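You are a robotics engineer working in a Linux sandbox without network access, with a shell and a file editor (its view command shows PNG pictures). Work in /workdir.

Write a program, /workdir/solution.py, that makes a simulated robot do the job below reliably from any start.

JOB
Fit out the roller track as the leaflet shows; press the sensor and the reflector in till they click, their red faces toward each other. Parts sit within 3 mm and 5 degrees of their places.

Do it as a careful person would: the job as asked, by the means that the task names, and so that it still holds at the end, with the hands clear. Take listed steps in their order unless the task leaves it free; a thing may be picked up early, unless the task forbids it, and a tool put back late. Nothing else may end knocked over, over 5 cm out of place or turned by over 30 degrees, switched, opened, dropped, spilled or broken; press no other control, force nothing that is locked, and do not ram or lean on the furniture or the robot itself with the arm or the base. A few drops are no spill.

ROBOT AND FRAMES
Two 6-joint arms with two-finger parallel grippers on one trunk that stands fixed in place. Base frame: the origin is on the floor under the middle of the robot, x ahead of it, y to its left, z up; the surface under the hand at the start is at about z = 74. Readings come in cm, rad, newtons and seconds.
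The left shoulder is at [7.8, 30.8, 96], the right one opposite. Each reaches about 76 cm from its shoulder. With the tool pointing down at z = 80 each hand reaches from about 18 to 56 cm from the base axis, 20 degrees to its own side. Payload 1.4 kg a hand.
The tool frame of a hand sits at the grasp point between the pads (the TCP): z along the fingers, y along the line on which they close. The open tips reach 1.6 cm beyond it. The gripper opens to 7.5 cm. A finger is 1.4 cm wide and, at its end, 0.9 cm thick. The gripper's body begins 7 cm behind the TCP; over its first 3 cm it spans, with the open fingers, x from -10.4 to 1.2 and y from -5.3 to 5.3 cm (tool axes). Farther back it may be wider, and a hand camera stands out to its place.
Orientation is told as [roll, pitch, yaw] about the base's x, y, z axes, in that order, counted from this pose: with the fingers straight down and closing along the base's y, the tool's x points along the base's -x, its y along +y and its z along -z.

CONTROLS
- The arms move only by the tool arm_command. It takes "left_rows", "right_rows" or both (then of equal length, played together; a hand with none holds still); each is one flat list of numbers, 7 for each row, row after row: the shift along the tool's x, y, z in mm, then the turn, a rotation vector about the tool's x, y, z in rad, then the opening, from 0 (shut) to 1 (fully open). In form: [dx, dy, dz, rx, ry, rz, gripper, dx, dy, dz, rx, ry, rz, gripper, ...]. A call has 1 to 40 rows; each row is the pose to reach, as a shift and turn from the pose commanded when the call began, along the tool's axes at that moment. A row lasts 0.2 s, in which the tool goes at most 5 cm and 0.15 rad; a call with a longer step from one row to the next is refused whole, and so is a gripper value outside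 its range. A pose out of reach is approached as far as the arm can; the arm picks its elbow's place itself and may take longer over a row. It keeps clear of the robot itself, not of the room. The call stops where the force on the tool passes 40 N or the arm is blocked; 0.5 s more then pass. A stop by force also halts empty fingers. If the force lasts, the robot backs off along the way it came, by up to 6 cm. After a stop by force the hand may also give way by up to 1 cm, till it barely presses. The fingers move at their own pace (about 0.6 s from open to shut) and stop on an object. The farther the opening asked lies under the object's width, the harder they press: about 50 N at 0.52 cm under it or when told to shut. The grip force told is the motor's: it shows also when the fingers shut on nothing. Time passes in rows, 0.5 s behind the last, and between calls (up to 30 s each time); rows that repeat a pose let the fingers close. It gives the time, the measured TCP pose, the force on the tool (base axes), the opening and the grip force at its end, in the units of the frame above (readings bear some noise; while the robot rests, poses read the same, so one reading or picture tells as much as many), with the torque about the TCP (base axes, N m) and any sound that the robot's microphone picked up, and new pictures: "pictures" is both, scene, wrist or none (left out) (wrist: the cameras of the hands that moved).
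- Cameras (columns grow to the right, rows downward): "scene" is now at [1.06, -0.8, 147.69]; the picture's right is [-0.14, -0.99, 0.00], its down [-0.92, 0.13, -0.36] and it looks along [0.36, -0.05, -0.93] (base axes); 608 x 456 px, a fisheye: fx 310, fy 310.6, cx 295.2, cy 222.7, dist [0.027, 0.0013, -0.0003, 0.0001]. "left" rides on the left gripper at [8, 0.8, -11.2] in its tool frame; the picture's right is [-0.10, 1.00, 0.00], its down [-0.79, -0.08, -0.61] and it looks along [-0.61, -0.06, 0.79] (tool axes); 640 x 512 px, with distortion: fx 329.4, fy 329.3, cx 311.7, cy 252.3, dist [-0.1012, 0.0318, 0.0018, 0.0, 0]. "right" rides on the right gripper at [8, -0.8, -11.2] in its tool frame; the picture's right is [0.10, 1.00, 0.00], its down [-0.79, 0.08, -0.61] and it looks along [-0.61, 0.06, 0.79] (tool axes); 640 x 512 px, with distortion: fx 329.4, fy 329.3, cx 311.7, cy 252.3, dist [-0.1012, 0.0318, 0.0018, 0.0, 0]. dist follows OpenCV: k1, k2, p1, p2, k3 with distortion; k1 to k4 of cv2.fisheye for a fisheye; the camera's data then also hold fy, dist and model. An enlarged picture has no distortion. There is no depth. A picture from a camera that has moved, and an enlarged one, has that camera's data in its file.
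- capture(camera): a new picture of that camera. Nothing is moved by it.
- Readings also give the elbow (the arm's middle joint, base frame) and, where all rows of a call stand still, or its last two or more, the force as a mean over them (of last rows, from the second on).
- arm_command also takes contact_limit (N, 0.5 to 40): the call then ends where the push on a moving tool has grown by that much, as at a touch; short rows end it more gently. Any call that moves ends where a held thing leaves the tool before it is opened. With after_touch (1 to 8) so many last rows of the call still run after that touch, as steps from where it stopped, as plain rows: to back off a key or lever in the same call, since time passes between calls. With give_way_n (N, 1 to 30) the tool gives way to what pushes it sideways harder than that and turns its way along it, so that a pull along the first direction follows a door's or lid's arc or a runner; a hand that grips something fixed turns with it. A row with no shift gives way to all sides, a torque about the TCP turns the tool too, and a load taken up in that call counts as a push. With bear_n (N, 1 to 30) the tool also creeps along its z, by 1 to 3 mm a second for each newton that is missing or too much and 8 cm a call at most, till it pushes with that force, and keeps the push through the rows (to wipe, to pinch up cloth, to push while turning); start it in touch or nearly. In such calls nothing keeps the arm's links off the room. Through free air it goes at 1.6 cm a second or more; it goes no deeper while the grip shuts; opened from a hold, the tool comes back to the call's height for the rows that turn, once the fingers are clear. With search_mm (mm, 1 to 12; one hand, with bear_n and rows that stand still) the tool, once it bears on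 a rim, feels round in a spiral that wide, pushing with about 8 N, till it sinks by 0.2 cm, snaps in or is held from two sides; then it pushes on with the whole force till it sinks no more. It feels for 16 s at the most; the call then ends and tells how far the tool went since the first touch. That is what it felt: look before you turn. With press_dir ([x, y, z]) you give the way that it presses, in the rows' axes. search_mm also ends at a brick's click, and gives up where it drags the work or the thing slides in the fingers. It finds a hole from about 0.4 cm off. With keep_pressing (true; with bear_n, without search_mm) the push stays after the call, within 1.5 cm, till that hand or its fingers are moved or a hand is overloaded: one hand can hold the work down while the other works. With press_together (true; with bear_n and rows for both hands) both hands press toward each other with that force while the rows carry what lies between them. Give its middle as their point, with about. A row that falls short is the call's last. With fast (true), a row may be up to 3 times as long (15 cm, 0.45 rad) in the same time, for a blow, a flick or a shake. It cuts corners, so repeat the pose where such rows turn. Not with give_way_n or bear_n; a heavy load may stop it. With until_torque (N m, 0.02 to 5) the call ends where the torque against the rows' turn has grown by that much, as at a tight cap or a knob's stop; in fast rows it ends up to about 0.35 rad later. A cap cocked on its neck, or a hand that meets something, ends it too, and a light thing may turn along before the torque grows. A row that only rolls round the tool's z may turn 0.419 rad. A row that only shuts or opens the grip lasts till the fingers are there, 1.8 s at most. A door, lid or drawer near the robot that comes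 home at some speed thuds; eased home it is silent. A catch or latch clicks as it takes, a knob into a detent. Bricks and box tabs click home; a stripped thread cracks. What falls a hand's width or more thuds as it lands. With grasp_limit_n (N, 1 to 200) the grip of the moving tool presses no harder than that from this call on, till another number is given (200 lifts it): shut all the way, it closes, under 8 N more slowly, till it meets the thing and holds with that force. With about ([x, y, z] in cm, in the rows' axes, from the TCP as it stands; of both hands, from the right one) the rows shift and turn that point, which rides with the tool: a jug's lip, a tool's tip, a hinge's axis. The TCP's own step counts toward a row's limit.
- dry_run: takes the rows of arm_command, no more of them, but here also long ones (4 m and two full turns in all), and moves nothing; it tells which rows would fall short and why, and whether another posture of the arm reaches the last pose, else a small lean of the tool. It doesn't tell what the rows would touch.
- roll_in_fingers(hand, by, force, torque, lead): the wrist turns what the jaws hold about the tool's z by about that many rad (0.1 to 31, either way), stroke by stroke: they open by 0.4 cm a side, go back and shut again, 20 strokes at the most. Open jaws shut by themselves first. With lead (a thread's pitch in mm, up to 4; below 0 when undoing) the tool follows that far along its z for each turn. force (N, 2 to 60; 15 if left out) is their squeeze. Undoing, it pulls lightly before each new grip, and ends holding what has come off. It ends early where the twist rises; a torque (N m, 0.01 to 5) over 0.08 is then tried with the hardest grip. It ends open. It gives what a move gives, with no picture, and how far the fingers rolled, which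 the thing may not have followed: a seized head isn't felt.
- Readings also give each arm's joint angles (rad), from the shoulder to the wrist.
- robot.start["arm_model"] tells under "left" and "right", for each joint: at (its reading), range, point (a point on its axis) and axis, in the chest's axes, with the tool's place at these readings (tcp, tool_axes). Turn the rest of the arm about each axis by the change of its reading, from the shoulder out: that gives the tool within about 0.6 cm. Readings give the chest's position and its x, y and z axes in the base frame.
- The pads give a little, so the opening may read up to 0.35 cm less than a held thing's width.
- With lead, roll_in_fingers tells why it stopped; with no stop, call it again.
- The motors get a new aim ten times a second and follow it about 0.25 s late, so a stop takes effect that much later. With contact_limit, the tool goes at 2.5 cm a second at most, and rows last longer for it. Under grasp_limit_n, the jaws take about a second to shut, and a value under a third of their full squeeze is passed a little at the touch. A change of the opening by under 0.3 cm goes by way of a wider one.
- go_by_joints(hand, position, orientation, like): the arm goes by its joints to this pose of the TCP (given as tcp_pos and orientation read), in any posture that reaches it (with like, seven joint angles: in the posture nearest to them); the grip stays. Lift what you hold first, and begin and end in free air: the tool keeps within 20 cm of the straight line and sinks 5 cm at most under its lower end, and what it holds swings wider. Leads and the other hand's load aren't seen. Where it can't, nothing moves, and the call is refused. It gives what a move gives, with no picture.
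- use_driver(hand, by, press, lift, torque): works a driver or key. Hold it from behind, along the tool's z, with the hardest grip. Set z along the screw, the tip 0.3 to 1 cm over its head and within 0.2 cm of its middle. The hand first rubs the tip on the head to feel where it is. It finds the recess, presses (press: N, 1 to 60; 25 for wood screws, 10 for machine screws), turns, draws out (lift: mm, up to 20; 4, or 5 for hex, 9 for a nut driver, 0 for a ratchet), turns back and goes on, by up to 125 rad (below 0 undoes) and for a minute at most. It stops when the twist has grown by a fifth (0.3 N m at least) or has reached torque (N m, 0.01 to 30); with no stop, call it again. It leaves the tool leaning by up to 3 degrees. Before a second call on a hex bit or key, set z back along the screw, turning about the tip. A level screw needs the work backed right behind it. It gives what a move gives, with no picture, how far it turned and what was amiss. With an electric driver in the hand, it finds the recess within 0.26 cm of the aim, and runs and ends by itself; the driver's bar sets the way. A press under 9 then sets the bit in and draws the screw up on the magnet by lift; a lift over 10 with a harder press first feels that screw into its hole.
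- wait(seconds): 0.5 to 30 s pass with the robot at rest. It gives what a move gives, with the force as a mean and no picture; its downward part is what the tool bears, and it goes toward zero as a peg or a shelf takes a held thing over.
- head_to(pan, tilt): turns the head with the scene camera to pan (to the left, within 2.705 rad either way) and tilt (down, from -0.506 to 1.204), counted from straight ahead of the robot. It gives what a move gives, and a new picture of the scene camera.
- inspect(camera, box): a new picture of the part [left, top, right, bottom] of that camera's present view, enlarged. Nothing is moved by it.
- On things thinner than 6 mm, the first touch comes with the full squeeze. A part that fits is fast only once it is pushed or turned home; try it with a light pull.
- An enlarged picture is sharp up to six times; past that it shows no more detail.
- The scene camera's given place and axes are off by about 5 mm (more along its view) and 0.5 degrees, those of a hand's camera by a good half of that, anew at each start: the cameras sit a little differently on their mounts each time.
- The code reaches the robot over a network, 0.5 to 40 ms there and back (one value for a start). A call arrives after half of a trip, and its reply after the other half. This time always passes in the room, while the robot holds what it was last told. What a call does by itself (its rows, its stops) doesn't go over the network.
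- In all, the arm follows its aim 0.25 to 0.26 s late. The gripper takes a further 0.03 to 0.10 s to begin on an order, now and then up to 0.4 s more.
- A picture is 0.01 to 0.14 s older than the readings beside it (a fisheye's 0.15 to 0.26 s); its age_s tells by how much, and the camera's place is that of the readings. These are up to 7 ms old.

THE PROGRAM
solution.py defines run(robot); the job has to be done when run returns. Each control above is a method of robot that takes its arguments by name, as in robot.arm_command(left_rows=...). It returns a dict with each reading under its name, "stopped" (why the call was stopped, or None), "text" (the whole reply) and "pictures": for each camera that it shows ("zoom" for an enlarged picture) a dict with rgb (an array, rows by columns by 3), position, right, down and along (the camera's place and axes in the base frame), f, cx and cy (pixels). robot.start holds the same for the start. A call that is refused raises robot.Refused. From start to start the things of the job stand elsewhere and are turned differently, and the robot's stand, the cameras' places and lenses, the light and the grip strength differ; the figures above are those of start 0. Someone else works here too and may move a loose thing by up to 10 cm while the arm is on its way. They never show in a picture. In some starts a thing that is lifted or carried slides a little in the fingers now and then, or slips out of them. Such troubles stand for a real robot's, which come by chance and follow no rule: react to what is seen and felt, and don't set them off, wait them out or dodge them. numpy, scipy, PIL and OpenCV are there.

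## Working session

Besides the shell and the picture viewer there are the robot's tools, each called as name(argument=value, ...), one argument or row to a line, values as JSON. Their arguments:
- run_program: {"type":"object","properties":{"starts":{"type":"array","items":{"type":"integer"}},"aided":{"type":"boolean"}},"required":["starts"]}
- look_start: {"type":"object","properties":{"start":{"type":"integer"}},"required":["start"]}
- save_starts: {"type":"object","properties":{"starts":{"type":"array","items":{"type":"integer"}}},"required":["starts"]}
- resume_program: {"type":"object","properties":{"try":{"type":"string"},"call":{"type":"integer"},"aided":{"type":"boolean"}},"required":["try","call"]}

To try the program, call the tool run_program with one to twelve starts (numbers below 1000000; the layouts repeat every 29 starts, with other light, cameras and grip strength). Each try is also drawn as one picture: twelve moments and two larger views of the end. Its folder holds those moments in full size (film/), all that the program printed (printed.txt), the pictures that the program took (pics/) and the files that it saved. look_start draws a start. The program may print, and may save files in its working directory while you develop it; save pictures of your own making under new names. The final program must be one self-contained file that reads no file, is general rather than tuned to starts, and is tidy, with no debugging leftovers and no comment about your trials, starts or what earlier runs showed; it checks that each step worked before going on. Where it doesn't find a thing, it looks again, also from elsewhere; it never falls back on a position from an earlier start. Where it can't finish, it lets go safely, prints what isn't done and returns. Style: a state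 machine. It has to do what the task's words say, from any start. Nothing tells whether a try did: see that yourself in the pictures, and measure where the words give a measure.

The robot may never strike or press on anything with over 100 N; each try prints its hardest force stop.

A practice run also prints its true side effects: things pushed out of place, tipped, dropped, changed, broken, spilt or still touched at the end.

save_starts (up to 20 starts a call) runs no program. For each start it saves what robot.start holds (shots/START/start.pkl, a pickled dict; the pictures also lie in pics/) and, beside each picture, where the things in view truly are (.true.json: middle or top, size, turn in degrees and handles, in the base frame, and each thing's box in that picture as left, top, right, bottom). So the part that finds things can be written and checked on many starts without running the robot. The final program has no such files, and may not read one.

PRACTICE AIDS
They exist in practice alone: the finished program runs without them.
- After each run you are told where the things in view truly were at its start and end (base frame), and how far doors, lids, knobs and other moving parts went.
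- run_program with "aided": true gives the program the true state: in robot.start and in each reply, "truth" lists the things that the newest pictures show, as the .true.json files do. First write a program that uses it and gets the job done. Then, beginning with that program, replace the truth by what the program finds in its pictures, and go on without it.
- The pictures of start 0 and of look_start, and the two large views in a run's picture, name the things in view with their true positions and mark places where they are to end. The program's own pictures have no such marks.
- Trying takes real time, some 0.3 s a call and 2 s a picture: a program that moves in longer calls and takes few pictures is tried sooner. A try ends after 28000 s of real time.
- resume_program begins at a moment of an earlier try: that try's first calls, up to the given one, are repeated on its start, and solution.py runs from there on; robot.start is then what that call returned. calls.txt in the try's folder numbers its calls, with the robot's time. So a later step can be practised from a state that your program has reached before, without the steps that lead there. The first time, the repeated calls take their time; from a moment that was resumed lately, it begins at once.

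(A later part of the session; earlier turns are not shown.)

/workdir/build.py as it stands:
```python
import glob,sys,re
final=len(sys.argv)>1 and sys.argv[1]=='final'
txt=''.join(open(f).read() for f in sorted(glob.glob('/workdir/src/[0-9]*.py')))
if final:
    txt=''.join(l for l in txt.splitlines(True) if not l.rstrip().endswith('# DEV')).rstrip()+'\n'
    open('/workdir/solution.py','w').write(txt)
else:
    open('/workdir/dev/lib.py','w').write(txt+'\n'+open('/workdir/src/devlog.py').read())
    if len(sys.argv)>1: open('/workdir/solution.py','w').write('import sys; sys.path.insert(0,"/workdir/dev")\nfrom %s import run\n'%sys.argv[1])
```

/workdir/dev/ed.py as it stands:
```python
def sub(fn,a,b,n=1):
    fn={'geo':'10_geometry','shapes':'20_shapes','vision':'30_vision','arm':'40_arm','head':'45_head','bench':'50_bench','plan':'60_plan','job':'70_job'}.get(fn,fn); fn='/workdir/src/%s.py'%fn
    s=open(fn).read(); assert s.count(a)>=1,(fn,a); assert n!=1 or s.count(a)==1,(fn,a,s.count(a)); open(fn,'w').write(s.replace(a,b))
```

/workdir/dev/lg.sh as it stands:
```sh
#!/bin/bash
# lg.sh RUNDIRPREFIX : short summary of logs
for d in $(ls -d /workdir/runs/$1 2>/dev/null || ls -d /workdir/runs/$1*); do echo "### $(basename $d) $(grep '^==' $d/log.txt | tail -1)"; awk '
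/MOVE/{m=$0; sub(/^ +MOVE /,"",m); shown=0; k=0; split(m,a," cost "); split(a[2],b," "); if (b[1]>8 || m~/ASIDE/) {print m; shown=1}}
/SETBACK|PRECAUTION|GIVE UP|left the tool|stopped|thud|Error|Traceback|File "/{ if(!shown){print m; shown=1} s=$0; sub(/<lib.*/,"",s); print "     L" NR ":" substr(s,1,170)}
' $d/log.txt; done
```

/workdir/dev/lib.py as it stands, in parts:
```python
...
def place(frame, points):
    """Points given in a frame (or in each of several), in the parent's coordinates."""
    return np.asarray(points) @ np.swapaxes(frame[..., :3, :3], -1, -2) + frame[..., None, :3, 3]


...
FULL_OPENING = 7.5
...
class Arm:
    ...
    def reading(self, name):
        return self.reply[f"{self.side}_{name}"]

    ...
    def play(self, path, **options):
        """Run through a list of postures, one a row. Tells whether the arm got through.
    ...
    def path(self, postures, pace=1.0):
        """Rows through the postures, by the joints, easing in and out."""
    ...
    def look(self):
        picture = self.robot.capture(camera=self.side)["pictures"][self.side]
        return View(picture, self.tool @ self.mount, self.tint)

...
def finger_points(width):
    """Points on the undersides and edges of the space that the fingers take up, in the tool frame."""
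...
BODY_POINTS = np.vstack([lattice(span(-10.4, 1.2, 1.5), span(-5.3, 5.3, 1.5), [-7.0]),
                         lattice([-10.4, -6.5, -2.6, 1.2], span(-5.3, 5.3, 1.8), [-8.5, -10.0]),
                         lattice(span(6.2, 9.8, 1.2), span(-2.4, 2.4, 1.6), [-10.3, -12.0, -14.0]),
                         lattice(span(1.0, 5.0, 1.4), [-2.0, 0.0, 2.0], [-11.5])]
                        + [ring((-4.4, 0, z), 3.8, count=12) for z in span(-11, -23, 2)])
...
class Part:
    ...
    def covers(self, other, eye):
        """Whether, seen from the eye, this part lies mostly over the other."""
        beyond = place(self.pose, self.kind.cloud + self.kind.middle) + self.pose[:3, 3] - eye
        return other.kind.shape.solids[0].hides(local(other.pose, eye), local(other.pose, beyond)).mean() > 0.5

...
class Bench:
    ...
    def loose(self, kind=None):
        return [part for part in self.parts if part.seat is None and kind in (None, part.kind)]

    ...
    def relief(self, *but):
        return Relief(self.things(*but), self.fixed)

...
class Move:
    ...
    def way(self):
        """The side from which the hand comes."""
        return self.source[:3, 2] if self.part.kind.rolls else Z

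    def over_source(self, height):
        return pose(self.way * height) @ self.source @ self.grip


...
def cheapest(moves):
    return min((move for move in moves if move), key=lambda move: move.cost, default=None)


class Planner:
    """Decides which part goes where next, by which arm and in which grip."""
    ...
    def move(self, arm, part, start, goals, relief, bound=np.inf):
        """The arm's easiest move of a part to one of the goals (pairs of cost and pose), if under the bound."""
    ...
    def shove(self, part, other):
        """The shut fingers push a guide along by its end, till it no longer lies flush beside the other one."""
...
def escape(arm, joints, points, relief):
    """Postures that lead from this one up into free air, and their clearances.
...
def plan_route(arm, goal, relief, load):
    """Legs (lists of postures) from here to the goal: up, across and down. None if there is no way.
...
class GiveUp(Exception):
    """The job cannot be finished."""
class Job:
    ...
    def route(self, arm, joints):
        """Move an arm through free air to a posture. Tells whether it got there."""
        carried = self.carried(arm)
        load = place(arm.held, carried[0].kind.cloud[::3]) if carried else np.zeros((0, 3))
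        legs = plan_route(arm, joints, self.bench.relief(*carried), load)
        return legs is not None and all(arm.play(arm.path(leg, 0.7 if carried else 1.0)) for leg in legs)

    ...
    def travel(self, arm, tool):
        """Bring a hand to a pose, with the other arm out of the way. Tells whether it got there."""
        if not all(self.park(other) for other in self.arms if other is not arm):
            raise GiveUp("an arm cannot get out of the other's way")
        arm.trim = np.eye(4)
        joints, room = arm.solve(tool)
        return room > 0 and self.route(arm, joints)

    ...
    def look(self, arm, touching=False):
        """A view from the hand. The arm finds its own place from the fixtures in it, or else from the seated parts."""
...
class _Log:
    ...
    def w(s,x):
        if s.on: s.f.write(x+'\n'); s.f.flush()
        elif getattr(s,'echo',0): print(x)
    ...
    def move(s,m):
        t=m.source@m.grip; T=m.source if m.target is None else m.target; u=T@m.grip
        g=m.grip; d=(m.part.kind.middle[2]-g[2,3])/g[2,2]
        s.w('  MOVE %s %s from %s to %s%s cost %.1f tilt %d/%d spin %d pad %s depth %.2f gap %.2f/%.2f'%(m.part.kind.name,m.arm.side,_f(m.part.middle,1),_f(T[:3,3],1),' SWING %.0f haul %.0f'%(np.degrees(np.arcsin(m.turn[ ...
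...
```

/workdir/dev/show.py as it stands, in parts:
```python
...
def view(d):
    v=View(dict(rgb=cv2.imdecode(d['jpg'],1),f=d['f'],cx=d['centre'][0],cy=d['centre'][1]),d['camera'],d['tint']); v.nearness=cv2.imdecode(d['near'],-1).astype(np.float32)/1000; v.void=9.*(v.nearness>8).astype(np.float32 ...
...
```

```bash
cd /workdir; cd dev; python - <<'E'
from ed import sub
sub('job', """                    doubts = (thorough or part.toppled or part.kind in self.fallen) + 2 * any(part.covers(other, view.eye) for other in self.bench.loose())
""", """                    doubles = any(part.covers(other, view.eye) for other in self.bench.parts if other.seat is None or other.kind is part.kind)
                    doubts = (thorough or part.toppled or part.kind in self.fallen) + 2 * doubles
""")
E
cd ..; dev/lg.sh '049_start204' | cut -c1-200 | tail -22;  dev/lg.sh '049_start219' | cut -c1-250 | tail -22; dev/lg.sh '049_start222' | cut -c1-200 | tail -25; dev/lg.sh '049_start224' | cut -c1-200 | tail -12
```

```text
### 049_start204 == finish call 630 t 1130 real 1676
steel roller left from [0.6 -1.5 1.9] to [-4.2 29.1 1.7] ASIDE cost 15.9 tilt 22/22 spin 0 pad [-1.6 0.0] depth 1.75 gap 0.50/1.30
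reflector right from [-1.1 -14.8 3.7] to [1.3 -38.5 1.8] ASIDE cost -0.8 tilt 7/7 spin 0 pad [0.0 -0.1] depth 0.88 gap 1.30/0.80
steel roller left from [25.1 36.4 1.1] to [0.0 9.3 4.5] cost 9.1 tilt 45/45 spin 0 pad [0.0 0.0] depth 1.40 gap 1.30/0.50
     L595:  # SETBACK the steel roller did not go in
### 049_start219 == finish call 547 t 1006 real 1497
brake roller left from [-0.3 7.6 1.9] to [0.0 -6.7 4.5] cost 1.7 tilt 7/7 spin 0 pad [0.0 0.0] depth 1.25 gap 0.80/1.30
     L44:  # PRECAUTION ('seek', 
     L46:  c39 l n7  at[0.02 7.28 6.90] lag[-1.08 -1.51 7.02] w6.97 F[6 -4 -3] stops so far: 1, the hardest at 42 N / stopped in row 6 (left hand): the force on the tool passed it
     L47:  # SETBACK the brake roller is not where it was seen
steel roller left from [-4.2 49.3 1.1] to [0.0 1.3 4.5] cost 11.9 tilt 15/7 spin 13 pad [0.8 0.0] depth 1.55 gap 0.80/0.50
steel roller left from [23.7 31.8 1.1] to [0.0 9.3 4.5] cost 13.1 tilt 15/7 spin 13 pad [-0.8 0.0] depth 1.55 gap 0.80/0.50
### 049_start222 == finish call 725 t 1446 real 1947
brake roller left from [26.7 30.4 1.1] to [0.0 5.3 4.5] cost 13.9 tilt 45/45 spin -6 pad [-1.6 0.0] depth 1.55 gap 0.80/1.30
steel roller left from [4.3 20.6 1.1] to [0.0 9.3 4.5] cost 10.1 tilt 10/7 spin -6 pad [-1.6 0.0] depth 1.55 gap 0.80/0.50
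steel roller right from [0.0 -2.7 4.5] to [0.0 -10.7 4.5] cost 29.0 tilt 15/15 spin 0 pad [0.0 0.0] depth 1.10 gap 0.50/0.50
steel roller left from [17.9 44.2 1.1] to [0.0 -2.7 4.5] cost 20.6 tilt 29/22 spin 19 pad [-0.8 0.0] depth 1.75 gap 0.25/0.50
side guide right from [7.2 -31.5 1.0] to [-5.2 1.3 6.4] cost 2.6 tilt 7/7 spin 0 pad [0.0 -4.2] depth 1.20 gap 1.30/1.30
     L619:  # SETBACK the side guide does not sit right
side guide right from [-13.1 -34.2 1.0] to [5.2 1.3 6.4] cost 9.1 tilt 30/29 spin 0 pad [0.0 -5.4] depth 1.35 gap 1.30/1.30
     L753:  # SETBACK the side guide did not go in
reflector right from [-11.3 -15.4 2.9] to [1.3 -38.5 1.8] ASIDE cost -0.2 tilt 15/15 spin 0 pad [0.0 -0.2] depth 0.90 gap 1.30/1.30
     L966:  # PRECAUTION look again
reflector right from [-11.3 -15.5 2.9] to [1.3 -38.5 1.8] ASIDE cost -0.2 tilt 14/15 spin 0 pad [0.0 -0.2] depth 0.90 gap 1.30/1.30
     L979:  # PRECAUTION look again
reflector right from [-11.3 -15.5 2.9] to [1.3 -38.5 1.8] ASIDE cost -0.2 tilt 14/15 spin 0 pad [0.0 -0.2] depth 0.90 gap 1.30/1.30
     L992:  # PRECAUTION look again
reflector right from [-11.3 -15.5 2.9] to [1.3 -38.5 1.8] ASIDE cost -0.2 tilt 14/15 spin 0 pad [0.0 -0.2] depth 0.90 gap 1.30/1.30
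### 049_start224 == finish call 638 t 1164 real 1620
side guide right from [12.7 -27.4 0.9] to [5.2 1.3 6.4] cost 2.4 tilt 22/22 spin 0 pad [0.0 -5.4] depth 1.35 gap 1.30/1.30
     L569:  # SETBACK the side guide did not go in
reflector right from [26.7 -35.7 2.9] to [1.3 -38.5 1.8] ASIDE cost 4.9 tilt 52/52 spin 0 pad [-0.1 0.0] depth 1.50 gap 1.30/1.30
reflector right from [1.4 -38.5 3.9] to [7.4 -10.7 6.2] cost 1.5 tilt 22/22 spin 0 pad [0.0 0.2] depth 1.77 gap 1.30/1.30
     L943:  # SETBACK the reflector did not go in
```

```bash
cd /workdir; sed -n 28,56p runs/049_start219/log.txt | cut -c1-330; cat dev/go.py; sed -n 950,995p runs/049_start222/log.txt | cut -c1-200
```

```text
  f013 locate e0.71 p1.00 s0.53 at[0.25 0.24 0.10][-0.2 -0.4 0.0] sd[0.005 0.008 0.012]
== look_around call 31 t 74 real 232
== choose call 31 t 74 real 232
  MOVE brake roller left from [-0.3 7.6 1.9] to [0.0 -6.7 4.5] cost 1.7 tilt 7/7 spin 0 pad [0.0 0.0] depth 1.25 gap 0.80/1.30
== approach call 31 t 74 real 233
  c32 r n32  at[-35.52 -63.99 25.87] lag[-0.09 0.21 -0.10] w7.51 F[1 -1 1] 
  c33 l n27  at[-0.26 8.00 11.64] lag[-0.05 -0.20 0.01] w3.83 F[-6 3 -0] 
  c34 l n3  at[-0.17 8.04 10.39] lag[-0.13 -0.23 -0.24] w3.83 F[1 -1 2] 
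  f014 locate e0.69 p1.00 s0.26 at[-0.08 0.02 -0.07][0.2 0.2 -0.1] sd[0.008 0.011 0.012]
  f015 part brake roller e0.73 p0.96 s1.00 at[-0.28 7.58 1.85][0.0 -0.0 97.6] sd[0.011 0.027 0.049]
  f016 part brake roller e0.00 p0.00 s0.00 at[3.74 17.61 1.85][0.0 -0.0 -1.1] sd[0.400 0.400 0.060]
== grasp call 35 t 89 real 245
  c36 l n6  at[-0.16 7.69 6.12] lag[-0.27 -0.18 -0.27] w3.83 F[1 -0 1] 
  f017 locate e0.68 p1.00 s0.18 at[0.04 -0.04 0.05][-0.1 -0.2 0.0] sd[0.011 0.013 0.025]
  f018 part brake roller e0.09 p0.32 s0.98 at[0.51 7.69 1.65][8.5 -7.5 101.5] sd[0.050 0.215 0.313]
== seek call 37 t 91 real 255
  # PRECAUTION ('seek', <lib.Part object at 0x7fde2b01bb60>)
  c38 l n4  at[-0.12 7.74 6.36] lag[-0.35 -0.22 3.96] w6.81 F[-6 4 -24] 
  c39 l n7  at[0.02 7.28 6.90] lag[-1.08 -1.51 7.02] w6.97 F[6 -4 -3] stops so far: 1, the hardest at 42 N / stopped in row 6 (left hand): the force on the tool passed its limit at 42 N (the readings are from after the stop); the commanded pose is now the measured one
  # SETBACK the brake roller is not where it was seen
== survey call 39 t 96 real 258
  c40 l n3  at[-0.10 7.31 7.03] lag[0.12 -0.03 2.86] w6.95 F[-4 3 -20] stops so far: 1, the hardest at 42 N
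  c41 l n29  at[-34.93 45.81 25.73] lag[0.89 0.77 0.10] w7.44 F[0 -0 -1] stops so far: 1, the hardest at 42 N
  f019 survey sid [13.2 -26.1 0.9] m0.81; sid [5.2 -31.8 1.0] m0.79; ste [2.3 28.3 2.0] m0.74; bra [0.3 0.7 1.9] m0.73; bra [3.7 17.6 2.2] m0.67; end [10.0 -38.5 5.0] m0.65; ste [23.7 31.8 1.1] m0.62; ste [3.0 44.6 1.6] m0.60; sen [-7.6 -45.1 2.6] m0.69; ste [12.9 46.4 1.1] m0.56; ste [-4.2 49.0 1.3] m0.48; ref [5.4 -42.6 2.9] m
== calibrate call 50 t 105 real 348
== look_around call 50 t 105 real 348
== choose call 50 t 105 real 348
  MOVE brake roller left from [0.3 0.7 1.9] to [0.0 -6.7 4.5] cost 5.0 tilt 7/7 spin 0 pad [0.0 0.0] depth 0.95 gap 0.50/1.30
== approach call 50 t 105 real 349
import lib,traceback,json,os,glob
def run(robot):
    cfg=json.load(open('/workdir/dev/cfg.json')); L=lib.LOG; L.skip=[lib.KINDS[i] for i in cfg.get('skip',[])]
    robot=L.begin(robot); lib.cv2.setNumThreads(1); L.w("env "+str({k:v for k,v in os.environ.items() if "THREAD" in k}))
    try:
        if cfg.get('resume'):
            fn=glob.glob('/workdir/runs/%s*/dbg/s%04d_%s*.pkl'%tuple(cfg['resume']))[0]; job,name=lib.load_job(fn,robot); L.calls=cfg['resume'][1]
            job.work(getattr(job,name))
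        else: lib.run(robot)
    except Exception: L.w(traceback.format_exc()); print(traceback.format_exc()[-600:])
  c615 r n13  at[-7.71 -10.76 13.81] lag[0.08 0.03 0.36] w4.57 F[-1 0 -2] 
== check call 615 t 1256 real 1747
  f201 locate e0.59 p1.00 s0.36 at[0.06 -0.06 0.04][0.0 0.0 -0.1] sd[0.015 0.010 0.016]
  f202 part sensor e0.51 p0.88 s0.98 at[-7.45 -10.73 6.14][-0.0 -0.2 0.1] sd[0.048 0.019 0.058]
  # placed [0.05 0.03 0.06][0.0 0.2 -0.1]
== choose call 616 t 1256 real 1748
  MOVE reflector right from [-11.3 -15.4 2.9] to [1.3 -38.5 1.8] ASIDE cost -0.2 tilt 15/15 spin 0 pad [0.0 -0.2] depth 0.90 gap 1.30/1.30
== approach call 616 t 1256 real 1756
  c617 r n13  at[-11.43 -16.18 12.42] lag[0.13 -0.10 -0.18] w3.71 F[-1 -0 0] 
  c618 r n3  at[-11.29 -15.68 11.06] lag[-0.01 0.20 -0.32] w3.71 F[-0 -0 1] 
  f203 locate e0.63 p1.00 s0.14 at[-0.28 0.28 -0.01][0.4 0.4 0.1] sd[0.021 0.015 0.043]
  f204 part reflector e0.77 p0.77 s1.00 at[-11.05 -16.08 0.59][2.9 -12.6 -158.0] sd[0.028 0.042 0.252]
== grasp call 619 t 1269 real 1764
  c620 r n6  at[-11.04 -15.54 6.42] lag[-0.17 -0.01 -0.38] w3.71 F[-1 -1 1] 
  f205 locate e0.64 p1.00 s0.10 at[0.07 -0.10 -0.10][-0.2 -0.5 0.0] sd[0.031 0.030 0.053]
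  f206 part reflector e0.62 p0.70 s1.00 at[-11.34 -15.47 0.95][-0.0 -0.2 -158.2] sd[0.023 0.041 0.057]
  # PRECAUTION look again
== choose call 621 t 1273 real 1767
  MOVE reflector right from [-11.3 -15.5 2.9] to [1.3 -38.5 1.8] ASIDE cost -0.2 tilt 14/15 spin 0 pad [0.0 -0.2] depth 0.90 gap 1.30/1.30
== approach call 621 t 1273 real 1775
  c622 r n4  at[-11.35 -15.80 10.35] lag[0.20 -0.12 0.15] w3.71 F[-0 0 -1] 
  c623 r n4  at[-11.38 -16.25 12.17] lag[0.07 -0.08 0.07] w3.71 F[5 1 -2] 
  c624 r n3  at[-11.19 -15.68 11.11] lag[-0.12 0.15 -0.37] w3.71 F[0 -1 1] 
  f207 locate e0.64 p1.00 s0.14 at[-0.24 0.26 0.00][0.5 0.3 0.1] sd[0.021 0.015 0.044]
  f208 part reflector e0.80 p0.76 s1.00 at[-10.85 -16.06 0.64][8.2 -13.0 -157.8] sd[0.053 0.046 0.264]
== grasp call 625 t 1285 real 1784
  c626 r n6  at[-11.12 -15.61 6.41] lag[-0.17 0.01 -0.39] w3.71 F[-1 -0 2] 
  f209 locate e0.62 p1.00 s0.10 at[0.01 -0.05 -0.04][-0.2 -0.4 0.2] sd[0.034 0.027 0.047]
  f210 part reflector e0.65 p0.70 s1.00 at[-11.32 -15.47 0.95][-0.3 -0.3 -159.2] sd[0.023 0.036 0.056]
  # PRECAUTION look again
== choose call 627 t 1288 real 1787
  MOVE reflector right from [-11.3 -15.5 2.9] to [1.3 -38.5 1.8] ASIDE cost -0.2 tilt 14/15 spin 0 pad [0.0 -0.2] depth 0.90 gap 1.30/1.30
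== approach call 627 t 1288 real 1794
  c628 r n4  at[-11.51 -15.51 11.68] lag[0.07 0.08 0.30] w3.71 F[-1 0 -3] 
  c629 r n4  at[-11.34 -16.29 12.39] lag[0.06 -0.04 -0.14] w3.71 F[-3 0 0] 
  c630 r n3  at[-11.15 -15.72 11.03] lag[-0.13 0.20 -0.29] w3.71 F[0 -0 0] 
  f211 locate e0.61 p1.00 s0.14 at[-0.20 0.24 0.01][0.5 0.2 0.1] sd[0.020 0.015 0.048]
  f212 part reflector e0.72 p0.75 s1.00 at[-10.90 -16.00 0.78][7.1 -11.4 -158.7] sd[0.051 0.048 0.296]
== grasp call 631 t 1299 real 1801
  c632 r n6  at[-11.14 -15.57 6.63] lag[-0.17 0.04 -0.38] w3.71 F[6 -0 -1] 
  f213 locate e0.61 p1.00 s0.10 at[0.02 -0.05 -0.05][-0.2 -0.4 0.1] sd[0.033 0.026 0.048]
  f214 part reflector e0.60 p0.70 s1.00 at[-11.33 -15.49 0.95][-0.4 -0.3 -159.1] sd[0.024 0.040 0.057]
  # PRECAUTION look again
== choose call 633 t 1302 real 1804
  MOVE reflector right from [-11.3 -15.5 2.9] to [1.3 -38.5 1.8] ASIDE cost -0.2 tilt 14/15 spin 0 pad [0.0 -0.2] depth 0.90 gap 1.30/1.30
== approach call 633 t 1302 real 1811
```

```bash
cd /workdir/dev; grep -n "arm.opening\|\.route(\|\.travel(\|plan_route" ../src/*.py | grep -v "^../src/40" ; python - <<'E'
from ed import sub
sub('job', '''    def route(self, arm, joints):
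        """Move an arm through free air to a posture. Tells whether it got there."""
        carried = self.carried(arm)
        load = place(arm.held, carried[0].kind.cloud[::3]) if carried else np.zeros((0, 3))
        legs = plan_route(arm, joints, self.bench.relief(*carried), load)
        return legs is not None and all(arm.play(arm.path(leg, 0.7 if carried else 1.0)) for leg in legs)
''', '''    def route(self, arm, joints, opening=None):
        """Move an arm through free air to a posture, and its fingers once they are clear. Tells whether it got there."""
        carried, opening = self.carried(arm), opening or arm.opening
        load = place(arm.held, carried[0].kind.cloud[::3]) if carried else np.zeros((0, 3))
        legs = plan_route(arm, joints, opening, self.bench.relief(*carried), load)
        for leg in legs:
            if len(leg) > 1 and not arm.play(arm.path(leg, 0.7 if carried else 1.0)):
                return False
            arm.opening = opening
        return bool(legs)
''')
sub('job', '''    def travel(self, arm, tool):''', '''    def travel(self, arm, tool, opening=None):''')
sub('job', '''        return room > 0 and self.route(arm, joints)''', '''        return room > 0 and self.route(arm, joints, opening)''')
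sub('job', '''        if arm:
            arm.opening = FULL_OPENING
        return (arm, self.look(arm)) if arm and self.travel(arm, tool) else (None, None)''', '''        return (arm, self.look(arm)) if arm and self.travel(arm, tool, FULL_OPENING) else (None, None)''')
sub('job', '''        arm.opening = move.width + 2 * move.gap
        if not any(self.travel(arm, move.over_source(height)) for height in (7, 5, 3.5)):''', '''        if not any(self.travel(arm, move.over_source(height), move.width + 2 * move.gap) for height in (7, 5, 3.5)):''')
sub('plan', '''def plan_route(arm, goal, relief, load):
    """Legs (lists of postures) from here to the goal: up, across and down. None if there is no way.

    A load is kept low and over the bench.
    """
    points = np.vstack([finger_points(round(max(arm.opening, arm.reading("width")), 1))[::2], BODY_POINTS, load])
    routes, escapes = [], [escape(arm, joints, points, relief) for joints in (arm.aim, goal)]
''', '''def plan_route(arm, goal, opening, relief, load):
    """Legs (lists of postures) from here to the goal: up, across and down; none if there is no way.

    A load is kept low and over the bench.
    """
    present, points = (np.vstack([finger_points(round(max(width, arm.reading("width")), 1))[::2], BODY_POINTS, load]) for width in (0, opening))
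    routes, escapes = [], [escape(arm, arm.aim, present, relief), escape(arm, goal, points, relief)]
''')
sub('plan', '''                    routes.append((cost, [leg for leg in (up, across, down[::-1]) if len(leg) > 1]))''', '''                    routes.append((cost, [up, across, down[::-1]]))''')
sub('plan', '''            return min(routes, key=lambda route: route[0])[1]
    return None''', '''            return min(routes, key=lambda route: route[0])[1]
    return []''')
E
cat shove_t.py
```

```text
../src/60_plan.py:311:def plan_route(arm, goal, relief, load):
../src/60_plan.py:316:    points = np.vstack([finger_points(round(max(arm.opening, arm.reading("width")), 1))[::2], BODY_POINTS, load])
../src/70_job.py:47:        legs = plan_route(arm, joints, self.bench.relief(*carried), load)
../src/70_job.py:52:        return np.abs(arm.joints - arm.PARKED).max() < 0.2 or self.route(arm, arm.PARKED) or self.route(arm, arm.PARKED)
../src/70_job.py:60:        return room > 0 and self.route(arm, joints)
../src/70_job.py:110:            arm.opening = FULL_OPENING
../src/70_job.py:111:        return (arm, self.look(arm)) if arm and self.travel(arm, tool) else (None, None)
../src/70_job.py:210:                    if self.travel(arm, pose(at, axes)):
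../src/70_job.py:274:        arm.opening = move.width + 2 * move.gap
../src/70_job.py:275:        if not any(self.travel(arm, move.over_source(height)) for height in (7, 5, 3.5)):
../src/70_job.py:321:        arm.opening = move.width + 2 * move.gap
../src/70_job.py:365:        while not any(self.travel(arm, raised(move.target @ inverse(arm.held), max(move.entry, 0.5) + height)) for height in (2.0, 1.2, 0.5)):
../src/70_job.py:499:                if not self.travel(arm, raised(tool, 2.0)):
from tk import *
import lib
lib.LOG.w=print
job,name=load_job('/workdir/runs/048_start204/dbg/s0399_choose.pkl')
a,b=job.bench.loose(GUIDE)
print(a.pose[:3,3],b.pose[:3,3])
for p,q in ((a,b),(b,a)):
    t=time.time(); m=job.planner.shove(p,q); print(time.time()-t)
    if m: print(m.arm.side,m.cost,m.haul.round(1),m.over_source(0).round(2))
t=time.time(); m=job.planner.next_move(GUIDE); print(time.time()-t); lib.LOG.move(m)
m.part.pose=pose(m.haul*(1-1/np.linalg.norm(m.haul)))@m.part.pose
m=job.planner.next_move(GUIDE); lib.LOG.move(m)
```

```bash
cd /workdir; python - <<'E'
s=open('dev/go.py').read()
s=s.replace("    try:\n","""    if cfg.get('shove'):
        import types
        orig=lib.Planner.next_move
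        def nm(self,kind):
            if kind is lib.GUIDE and not getattr(self,'shoved',0):
                self.shoved=1
                m=lib.cheapest([self.shove(p,types.SimpleNamespace(middle=p.middle)) for p in self.bench.loose(kind)])
                L.w('forced shove %s'%(m and (m.cost,m.haul)))
                if m: return m
            if cfg['shove']==2: raise lib.GiveUp('test over')
            return orig(self,kind)
        lib.Planner.next_move=nm
    try:
""",1)
open('dev/go.py','w').write(s)
E
echo '{"skip":[0,1,3,4,5],"shove":2}' > dev/cfg.json; python build.py go
```

```text
(no output)
```

run_program(
  starts=[204,217],
)

```text
start 204: the program ran to its end; ended at 76 s after 39 calls; force stops 0; side effects: none; picture: runs/050_start204/film.png
truly, at the start (base frame, cm): steel roller middle [45.3, 7.3, 75.9], turned -160.0 degrees; steel roller middle [60.6, 34.5, 75.5], turned -110.0 degrees; brake roller middle [40.1, 55.9, 75.1], turned 97.0 degrees; steel roller middle [47.1, 34.2, 75.7], turned -28.0 degrees; steel roller middle [69.6, 45.1, 75.1], turned 122.0 degrees; brake roller middle [32.2, 12.3, 75.1], turned -7.0 degrees; steel roller middle [55.0, 42.1, 75.7], turned 89.0 degrees; side guide middle [45.8, -16.5, 74.9], turned 0.0 degrees; side guide middle [51.4, -21.6, 74.9], turned 0.0 degrees; end stop middle [54.7, -29.8, 77.6], turned -90.0 degrees; light sensor middle [50.6, -12.1, 76.1], turned -94.0 degrees; reflector middle [43.7, -6.1, 77.2], turned 30.0 degrees; blanking block middle [28.5, -55.0, 75.7], turned -90.0 degrees; solenoid valve middle [38.5, -59.0, 76.3], turned -90.0 degrees; solenoid valve middle [28.5, -63.0, 76.3], turned -90.0 degrees; pallet box middle [40.5, 65.6, 75.8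], turned -90.0 degrees
truly, at the end (base frame, cm): steel roller middle [45.3, 7.3, 75.9], turned -160.0 degrees; steel roller middle [60.6, 34.5, 75.5], turned -110.0 degrees; brake roller middle [40.1, 55.9, 75.1], turned 97.0 degrees; steel roller middle [47.1, 34.2, 75.7], turned -28.0 degrees; steel roller middle [69.6, 45.1, 75.1], turned 122.0 degrees; brake roller middle [32.2, 12.3, 75.1], turned -7.0 degrees; steel roller middle [55.0, 42.1, 75.7], turned 89.0 degrees; side guide middle [45.8, -16.5, 74.9], turned 0.0 degrees; side guide middle [51.4, -21.6, 74.9], turned 0.0 degrees; end stop middle [54.7, -29.8, 77.6], turned -90.0 degrees; light sensor middle [50.6, -12.1, 76.1], turned -94.0 degrees; reflector middle [43.7, -6.1, 77.2], turned 30.0 degrees; solenoid valve middle [18.5, -55.0, 76.3], turned -90.0 degrees; solenoid valve middle [18.5, -63.0, 76.3], turned -90.0 degrees; blanking block middle [28.5, -55.0, 75.7], turned -90.0 degrees; solenoid valve middle [28.5, -63.0, 76.3], turned -90.0 degrees
Giving up: not all arguments converted during string formatting.
Not fitted: 2 x brake roller, 5 x steel roller, 2 x side guide, 1 x end stop, 1 x sensor, 1 x reflector.

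start 217: the program ran to its end; ended at 84 s after 41 calls; force stops 0; side effects: none; picture: runs/050_start217/film.png
truly, at the start (base frame, cm): steel roller middle [47.1, 20.6, 75.1], turned 13.0 degrees; steel roller middle [23.2, 47.4, 75.1], turned 156.0 degrees; brake roller middle [46.7, 50.1, 75.1], turned -116.0 degrees; steel roller middle [36.4, 18.9, 75.9], turned 7.0 degrees; steel roller middle [38.2, 48.0, 75.6], turned 176.0 degrees; brake roller middle [57.7, 33.6, 75.1], turned 14.0 degrees; steel roller middle [36.5, 33.0, 75.7], turned 154.0 degrees; side guide middle [42.0, -22.2, 74.9], turned -1.0 degrees; side guide middle [40.2, -29.2, 74.9], turned 170.0 degrees; end stop middle [44.7, -34.8, 77.6], turned -90.0 degrees; light sensor middle [23.9, -19.3, 76.1], turned -4.0 degrees; reflector middle [56.7, -38.1, 76.4], turned -153.0 degrees; leaflet middle [59.0, 4.0, 87.3], turned -90.0 degrees; pallet box middle [30.5, 60.6, 75.8], turned -90.0 degrees
truly, at the end (base frame, cm): steel roller middle [47.1, 20.6, 75.1], turned 13.0 degrees; steel roller middle [23.2, 47.4, 75.1], turned 156.0 degrees; brake roller middle [46.7, 50.1, 75.1], turned -116.0 degrees; steel roller middle [36.4, 18.9, 75.9], turned 7.0 degrees; steel roller middle [38.2, 48.0, 75.6], turned 176.0 degrees; brake roller middle [57.7, 33.6, 75.1], turned 14.0 degrees; steel roller middle [36.5, 33.0, 75.7], turned 154.0 degrees; side guide middle [42.0, -22.2, 74.9], turned -1.0 degrees; side guide middle [40.2, -29.2, 74.9], turned 170.0 degrees; end stop middle [44.7, -34.8, 77.6], turned -90.0 degrees; light sensor middle [23.9, -19.3, 76.1], turned -4.0 degrees; reflector middle [56.7, -38.1, 76.4], turned -153.0 degrees; solenoid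 valve middle [8.5, -60.0, 76.3], turned -90.0 degrees; solenoid valve middle [8.5, -68.0, 76.3], turned -90.0 degrees; blanking block middle [18.5, -60.0, 75.7], turned -90.0 degrees; solenoid valve middle [18.5, -68.0, 76.3], turned -90.0 degrees
Giving up: not all arguments converted during string formatting.
Not fitted: 2 x brake roller, 5 x steel roller, 2 x side guide, 1 x end stop, 1 x sensor, 1 x reflector.
```

```bash
cd /workdir; sed -i "s/L.w('forced shove %s'%(m and (m.cost,m.haul)))/L.w('forced shove '+str(m and (m.cost,m.haul)))/" dev/go.py; grep -n forced dev/go.py
```

```text
12:                L.w('forced shove '+str(m and (m.cost,m.haul)))
```

run_program(
  starts=[204,217],
)

```text
start 204: the program ran to its end; ended at 129 s after 74 calls; force stops 0; side effects: none; picture: runs/051_start204/film.png
truly, at the start (base frame, cm): steel roller middle [45.3, 7.3, 75.9], turned -160.0 degrees; steel roller middle [60.6, 34.5, 75.5], turned -110.0 degrees; brake roller middle [40.1, 55.9, 75.1], turned 97.0 degrees; steel roller middle [47.1, 34.2, 75.7], turned -28.0 degrees; steel roller middle [69.6, 45.1, 75.1], turned 122.0 degrees; brake roller middle [32.2, 12.3, 75.1], turned -7.0 degrees; steel roller middle [55.0, 42.1, 75.7], turned 89.0 degrees; side guide middle [45.8, -16.5, 74.9], turned 0.0 degrees; side guide middle [51.4, -21.6, 74.9], turned 0.0 degrees; end stop middle [54.7, -29.8, 77.6], turned -90.0 degrees; light sensor middle [50.6, -12.1, 76.1], turned -94.0 degrees; reflector middle [43.7, -6.1, 77.2], turned 30.0 degrees; blanking block middle [28.5, -55.0, 75.7], turned -90.0 degrees; solenoid valve middle [38.5, -59.0, 76.3], turned -90.0 degrees; solenoid valve middle [28.5, -63.0, 76.3], turned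 -90.0 degrees; pallet box middle [40.5, 65.6, 75.8], turned -90.0 degrees
truly, at the end (base frame, cm): steel roller middle [45.3, 7.3, 75.9], turned -160.0 degrees; steel roller middle [60.6, 34.5, 75.5], turned -110.0 degrees; brake roller middle [40.1, 55.9, 75.1], turned 97.0 degrees; steel roller middle [47.1, 34.2, 75.7], turned -28.0 degrees; steel roller middle [69.6, 45.1, 75.1], turned 122.0 degrees; brake roller middle [32.2, 12.3, 75.1], turned -7.0 degrees; steel roller middle [55.0, 42.1, 75.7], turned 89.0 degrees; side guide middle [45.8, -16.5, 74.9], turned 0.0 degrees; side guide middle [60.9, -21.9, 74.9], turned 0.0 degrees; end stop middle [54.7, -29.8, 77.6], turned -90.0 degrees; light sensor middle [50.6, -12.1, 76.1], turned -94.0 degrees; reflector middle [43.7, -6.1, 77.2], turned 30.0 degrees; solenoid valve middle [18.5, -55.0, 76.3], turned -90.0 degrees; solenoid valve middle [18.5, -63.0, 76.3], turned -90.0 degrees; blanking block middle [28.5, -55.0, 75.7], turned -90.0 degrees; solenoid valve middle [28.5, -63.0, 76.3], turned -90.0 degrees
Giving up: test over.
Not fitted: 2 x brake roller, 5 x steel roller, 2 x side guide, 1 x end stop, 1 x sensor, 1 x reflector.

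start 217: the program ran to its end; ended at 98 s after 47 calls; force stops 0; side effects: none; picture: runs/051_start217/film.png
truly, at the start (base frame, cm): steel roller middle [47.1, 20.6, 75.1], turned 13.0 degrees; steel roller middle [23.2, 47.4, 75.1], turned 156.0 degrees; brake roller middle [46.7, 50.1, 75.1], turned -116.0 degrees; steel roller middle [36.4, 18.9, 75.9], turned 7.0 degrees; steel roller middle [38.2, 48.0, 75.6], turned 176.0 degrees; brake roller middle [57.7, 33.6, 75.1], turned 14.0 degrees; steel roller middle [36.5, 33.0, 75.7], turned 154.0 degrees; side guide middle [42.0, -22.2, 74.9], turned -1.0 degrees; side guide middle [40.2, -29.2, 74.9], turned 170.0 degrees; end stop middle [44.7, -34.8, 77.6], turned -90.0 degrees; light sensor middle [23.9, -19.3, 76.1], turned -4.0 degrees; reflector middle [56.7, -38.1, 76.4], turned -153.0 degrees; leaflet middle [59.0, 4.0, 87.3], turned -90.0 degrees; pallet box middle [30.5, 60.6, 75.8], turned -90.0 degrees
truly, at the end (base frame, cm): steel roller middle [47.1, 20.6, 75.1], turned 13.0 degrees; steel roller middle [23.2, 47.4, 75.1], turned 156.0 degrees; brake roller middle [46.7, 50.1, 75.1], turned -116.0 degrees; steel roller middle [36.4, 18.9, 75.9], turned 7.0 degrees; steel roller middle [38.2, 48.0, 75.6], turned 176.0 degrees; brake roller middle [57.7, 33.6, 75.1], turned 14.0 degrees; steel roller middle [36.5, 33.0, 75.7], turned 154.0 degrees; side guide middle [42.0, -22.2, 74.9], turned -1.0 degrees; side guide middle [40.2, -29.2, 74.9], turned 170.0 degrees; end stop middle [44.7, -34.8, 77.6], turned -90.0 degrees; light sensor middle [23.9, -19.3, 76.1], turned -4.0 degrees; reflector middle [56.7, -38.1, 76.4], turned -153.0 degrees; solenoid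 valve middle [8.5, -60.0, 76.3], turned -90.0 degrees; solenoid valve middle [8.5, -68.0, 76.3], turned -90.0 degrees; blanking block middle [18.5, -60.0, 75.7], turned -90.0 degrees; solenoid valve middle [18.5, -68.0, 76.3], turned -90.0 degrees
Giving up: test over.
Not fitted: 2 x brake roller, 5 x steel roller, 2 x side guide, 1 x end stop, 1 x sensor, 1 x reflector.
```

```bash
cd /workdir; cat dev/cfg.json; grep -n "forced shove" -A45 runs/051_start204/log.txt | cut -c1-180 | head -60; grep -n "forced shove" runs/051_start217/log.txt
```

```text
{"skip":[0,1,3,4,5],"shove":2}
32:forced shove (np.float64(12.090215251402917), array([ 9.49961563, -0.07982009,  0.03052382]))
33-  MOVE side guide right from [6.7 -30.4 1.0] to [6.7 -30.4 1.0] SWING 0 haul 10 cost 12.1 tilt 7/7 spin 0 pad [-0.4 -15.7] depth 1.35 gap 0.10/0.00
34-== approach call 39 t 71 real 103
35-  c40 r n27  at[-9.03 -29.73 9.54] lag[0.01 0.11 -0.30] w0.20 F[1 0 1] 
36-  f013 locate e0.72 p1.00 s0.13 at[-0.33 -0.22 -0.29][-0.1 0.2 0.2] sd[0.031 0.008 0.052]
37-  f014 part side guide e0.64 p0.99 s0.67 at[6.70 -30.31 0.89][-0.0 -0.1 89.5] sd[0.024 0.017 0.055]
38-  f015 part side guide e0.78 p0.97 s0.78 at[1.11 -25.12 0.89][0.2 -0.4 89.7] sd[0.037 0.022 0.042]
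39-  f016 part end stop e0.27 p0.20 s0.21 at[10.07 -38.32 3.59][-4.8 -7.7 -2.7] sd[0.249 0.260 0.389]
40-  f017 part sensor e0.59 p0.92 s1.00 at[6.21 -20.80 0.98][0.1 -0.1 -3.8] sd[0.048 0.047 0.055]
41-== grasp call 41 t 78 real 111
42-  c42 r n6  at[-8.84 -29.47 5.24] lag[-0.14 0.02 -0.35] w0.20 F[1 2 2] 
43-  f018 locate e0.73 p1.00 s0.12 at[0.08 -0.06 0.05][0.1 0.1 -0.2] sd[0.032 0.007 0.049]
44-  f019 part side guide e0.61 p0.99 s0.54 at[6.71 -30.31 0.87][-0.1 -0.2 89.5] sd[0.021 0.020 0.052]
45-  c44 r n6  at[-8.98 -29.41 4.54] lag[-0.09 -0.08 -0.27] w0.20 F[3 2 0] 
46-  c45 r n6  at[-8.94 -29.51 3.92] lag[-0.13 -0.07 -0.24] w0.20 F[0 1 2] 
47-  c46 r n5  at[-9.04 -29.57 3.40] lag[-0.05 -0.03 -0.29] w0.20 F[-0 1 1] 
48-  c47 r n6  at[-9.00 -29.56 2.98] lag[-0.06 -0.03 -0.17] w0.20 F[-0 0 1] 
49-  c48 r n6  at[-9.02 -29.50 2.77] lag[-0.03 -0.09 -0.25] w0.20 F[-0 -1 0] 
50-  c49 r n6  at[-9.12 -29.59 2.45] lag[0.09 -0.03 -0.24] w0.20 F[-2 0 2] 
51-  c50 r n6  at[-8.94 -29.61 2.04] lag[-0.00 0.01 -0.12] w0.20 F[1 2 -1] 
52-  # at grip [-0.04 0.06 0.12][0.0 -0.1 0.0]
53-== haul call 50 t 95 real 123
54-  c51 r n16  at[-8.94 -29.62 2.03] lag[-0.00 0.02 -0.11] w0.00 F[2 0 0] 
55-  c52 r n6  at[-8.18 -29.44 2.30] lag[0.13 -0.12 -0.12] w0.00 F[1 1 -2] 
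56-  c53 r n6  at[-7.34 -29.65 2.35] lag[0.19 0.01 -0.07] w0.00 F[-2 0 3] 
57-  c54 r n6  at[-6.46 -29.61 2.47] lag[0.21 0.01 -0.12] w0.00 F[-2 -0 1] 
58-  c55 r n6  at[-5.58 -29.56 2.41] lag[0.23 -0.02 -0.07] w0.00 F[-3 -0 0] 
59-  c56 r n6  at[-4.67 -29.55 2.46] lag[0.22 -0.05 -0.07] w0.00 F[-2 -1 1] 
60-  c57 r n6  at[-3.81 -29.59 2.47] lag[0.26 -0.04 -0.08] w0.00 F[-2 -1 1] 
61-  c58 r n6  at[-2.81 -29.51 2.50] lag[0.16 -0.13 -0.11] w0.00 F[-0 1 2] 
62-  c59 r n6  at[-1.96 -29.65 2.48] lag[0.21 -0.06 -0.09] w0.00 F[-1 1 2] 
63-  c60 r n6  at[-1.09 -29.70 2.50] lag[0.24 0.01 -0.11] w0.00 F[-3 -1 0] 
64-  c61 r n6  at[-0.19 -29.51 2.42] lag[0.24 -0.13 -0.04] w0.00 F[-2 0 0] 
65-  c62 r n4  at[0.60 -29.62 2.55] lag[0.16 -0.10 -0.13] w0.00 F[-3 -1 -0] 
66-  # hauled [-9.58 0.07 -0.39][0.1 0.1 0.0]
67-  c63 r n4  at[0.62 -29.65 2.61] lag[0.14 -0.07 -0.19] w1.04 F[-2 -0 0] 
68-  c64 r n12  at[0.45 -29.74 6.51] lag[0.31 0.02 0.41] w1.04 F[-0 -0 -2] 
69-== survey call 64 t 121 real 150
70-  c65 r n27  at[-39.92 -63.99 25.86] lag[0.07 0.25 0.04] w1.04 F[0 -2 1] 
71-  f020 survey sid [16.2 -30.6 1.0] m0.83; sid [1.1 -25.2 1.0] m0.82; bra [-12.5 3.6 1.1] m0.79; ste [25.0 36.3 1.1] m0.74; ste [15.9 25.8 1.5] m0.73; ste [0.6 -1.5 1.9] m0.73; s
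72-== calibrate call 74 t 128 real 185
73-== look_around call 74 t 128 real 185
74-== choose call 74 t 128 real 185
75-  # GIVE UP Traceback (most recent call last):
76-  File "/workdir/dev/lib.py", line 2197, in work
77-    state = state()
34:forced shove (np.float64(12.035665880210864), array([-9.35053734,  1.67847085, -0.01367385]))
```

```bash
cd /workdir; sed -n 34,50p runs/051_start217/log.txt | cut -c1-180; grep -n "Job.approach\|def approach" src/70_job.py
```

```text
forced shove (np.float64(12.035665880210864), array([-9.35053734,  1.67847085, -0.01367385]))
  MOVE side guide right from [5.5 -32.9 0.9] to [5.5 -32.9 0.9] SWING -0 haul 10 cost 12.0 tilt 0/0 spin 0 pad [0.4 -15.7] depth 1.35 gap 0.10/0.00
== approach call 41 t 78 real 110
  c42 r n29  at[21.01 -35.28 9.56] lag[-0.02 -0.01 -0.25] w0.25 F[-7 1 -2] 
  f014 locate e0.65 p1.00 s0.35 at[-0.22 -0.48 -0.54][-0.7 0.3 -0.2] sd[0.019 0.012 0.018]
  f015 part side guide e0.66 p0.96 s0.72 at[5.38 -32.12 -0.20][14.7 -18.4 78.8] sd[0.040 0.075 0.177]
  f016 part side guide e0.75 p0.94 s0.74 at[7.33 -25.85 0.85][0.5 -0.4 89.7] sd[0.050 0.046 0.051]
  f017 part end stop e0.57 p0.98 s0.84 at[9.99 -38.53 3.56][0.2 0.3 0.1] sd[0.023 0.016 0.054]
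== grasp call 43 t 87 real 117
  c44 r n7  at[20.58 -35.09 3.95] lag[0.20 0.05 0.14] w0.25 F[-6 0 0] 
  f018 locate e0.59 p1.00 s0.44 at[0.14 0.01 0.05][0.1 -0.3 0.1] sd[0.022 0.023 0.016]
  f019 part side guide e0.50 p0.94 s0.29 at[5.48 -32.31 0.48][0.1 -1.5 78.7] sd[0.059 0.232 0.197]
  # PRECAUTION look again
== choose call 45 t 90 real 121
  # GIVE UP Traceback (most recent call last):
  File "/workdir/dev/lib.py", line 2197, in work
    state = state()
273:    def approach(self):
```

```bash
cd /workdir; python dev/show.py 051_start217 15 19 -s640; grep -n "def fit_either" -A22 src/30_vision.py; grep -n "survey" runs/051_start217/log.txt | head -3 | cut -c1-250
```

```text
325:def fit_either(view, shape, beliefs, tries=2400):
326-    """Fit by each belief (a pose and its covariance). A later one has to fit clearly better to win.
327-
328-    Each fit is also tried shifted sideways, since a highlight or a shadow may have passed for an edge.
329-    """
330-    fits = []
331-    for expected, covariance in beliefs:
332-        found = fit_widely(view, shape, expected, covariance, tries)
333-        across = unit(np.cross(found.pose[:3, np.ptp(shape.corners, axis=0).argmax()], found.pose[:3, 3] - view.eye))
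334-        shifts = np.outer([-1.2, -0.6, 0.6, 1.2], across) * np.sqrt(across @ covariance[:3, :3] @ across)
335-        shifted = max((fit(view, shape, start, covariance, (4, 3, 2, 2), expected) for start in pose(shifts) @ found.pose), key=lambda other: other.merit)
336-        fits.append(shifted if shifted.merit > 1.1 * found.merit else found)
337-    return max(enumerate(fits), key=lambda entry: entry[1].merit * 0.9 ** entry[0])[1]
338-
339-
340-def search(view, shape, spots, attitudes, count, middle=np.zeros(3), step=0.3):
341-    """The poses at which the outline agrees best, trying every attitude with the middle at every spot."""
342-    spots = spots[view.shows(spots, slack=np.inf)]
343-    if not len(spots):
344-        return []
345-    distance = np.median(view.project(spots)[1])
346-    grain = view.grain(np.clip(0.55 * step * view.f / distance, 1.0, 4.0))
347-    cells = np.unique(np.floor(spots[:, :2] / (step * (10 + 0.4 * distance))), axis=0, return_inverse=True)[1].ravel()
7:== survey call 5 t 9 real 13
8:  f003 survey sid [7.3 -25.9 0.9] m0.82; sid [5.5 -32.9 0.9] m0.79; bra [12.0 46.4 1.1] m0.76; ste [1.7 15.2 1.9] m0.72; ste [-11.5 43.7 1.1] m0.72; bra [23.0 29.9 1.1] m0.70; ste [3.5 44.3 1.6] m0.68; end [10.0 -38.5 5.0] m0.66; ste [12.4 17.0 1.1
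```

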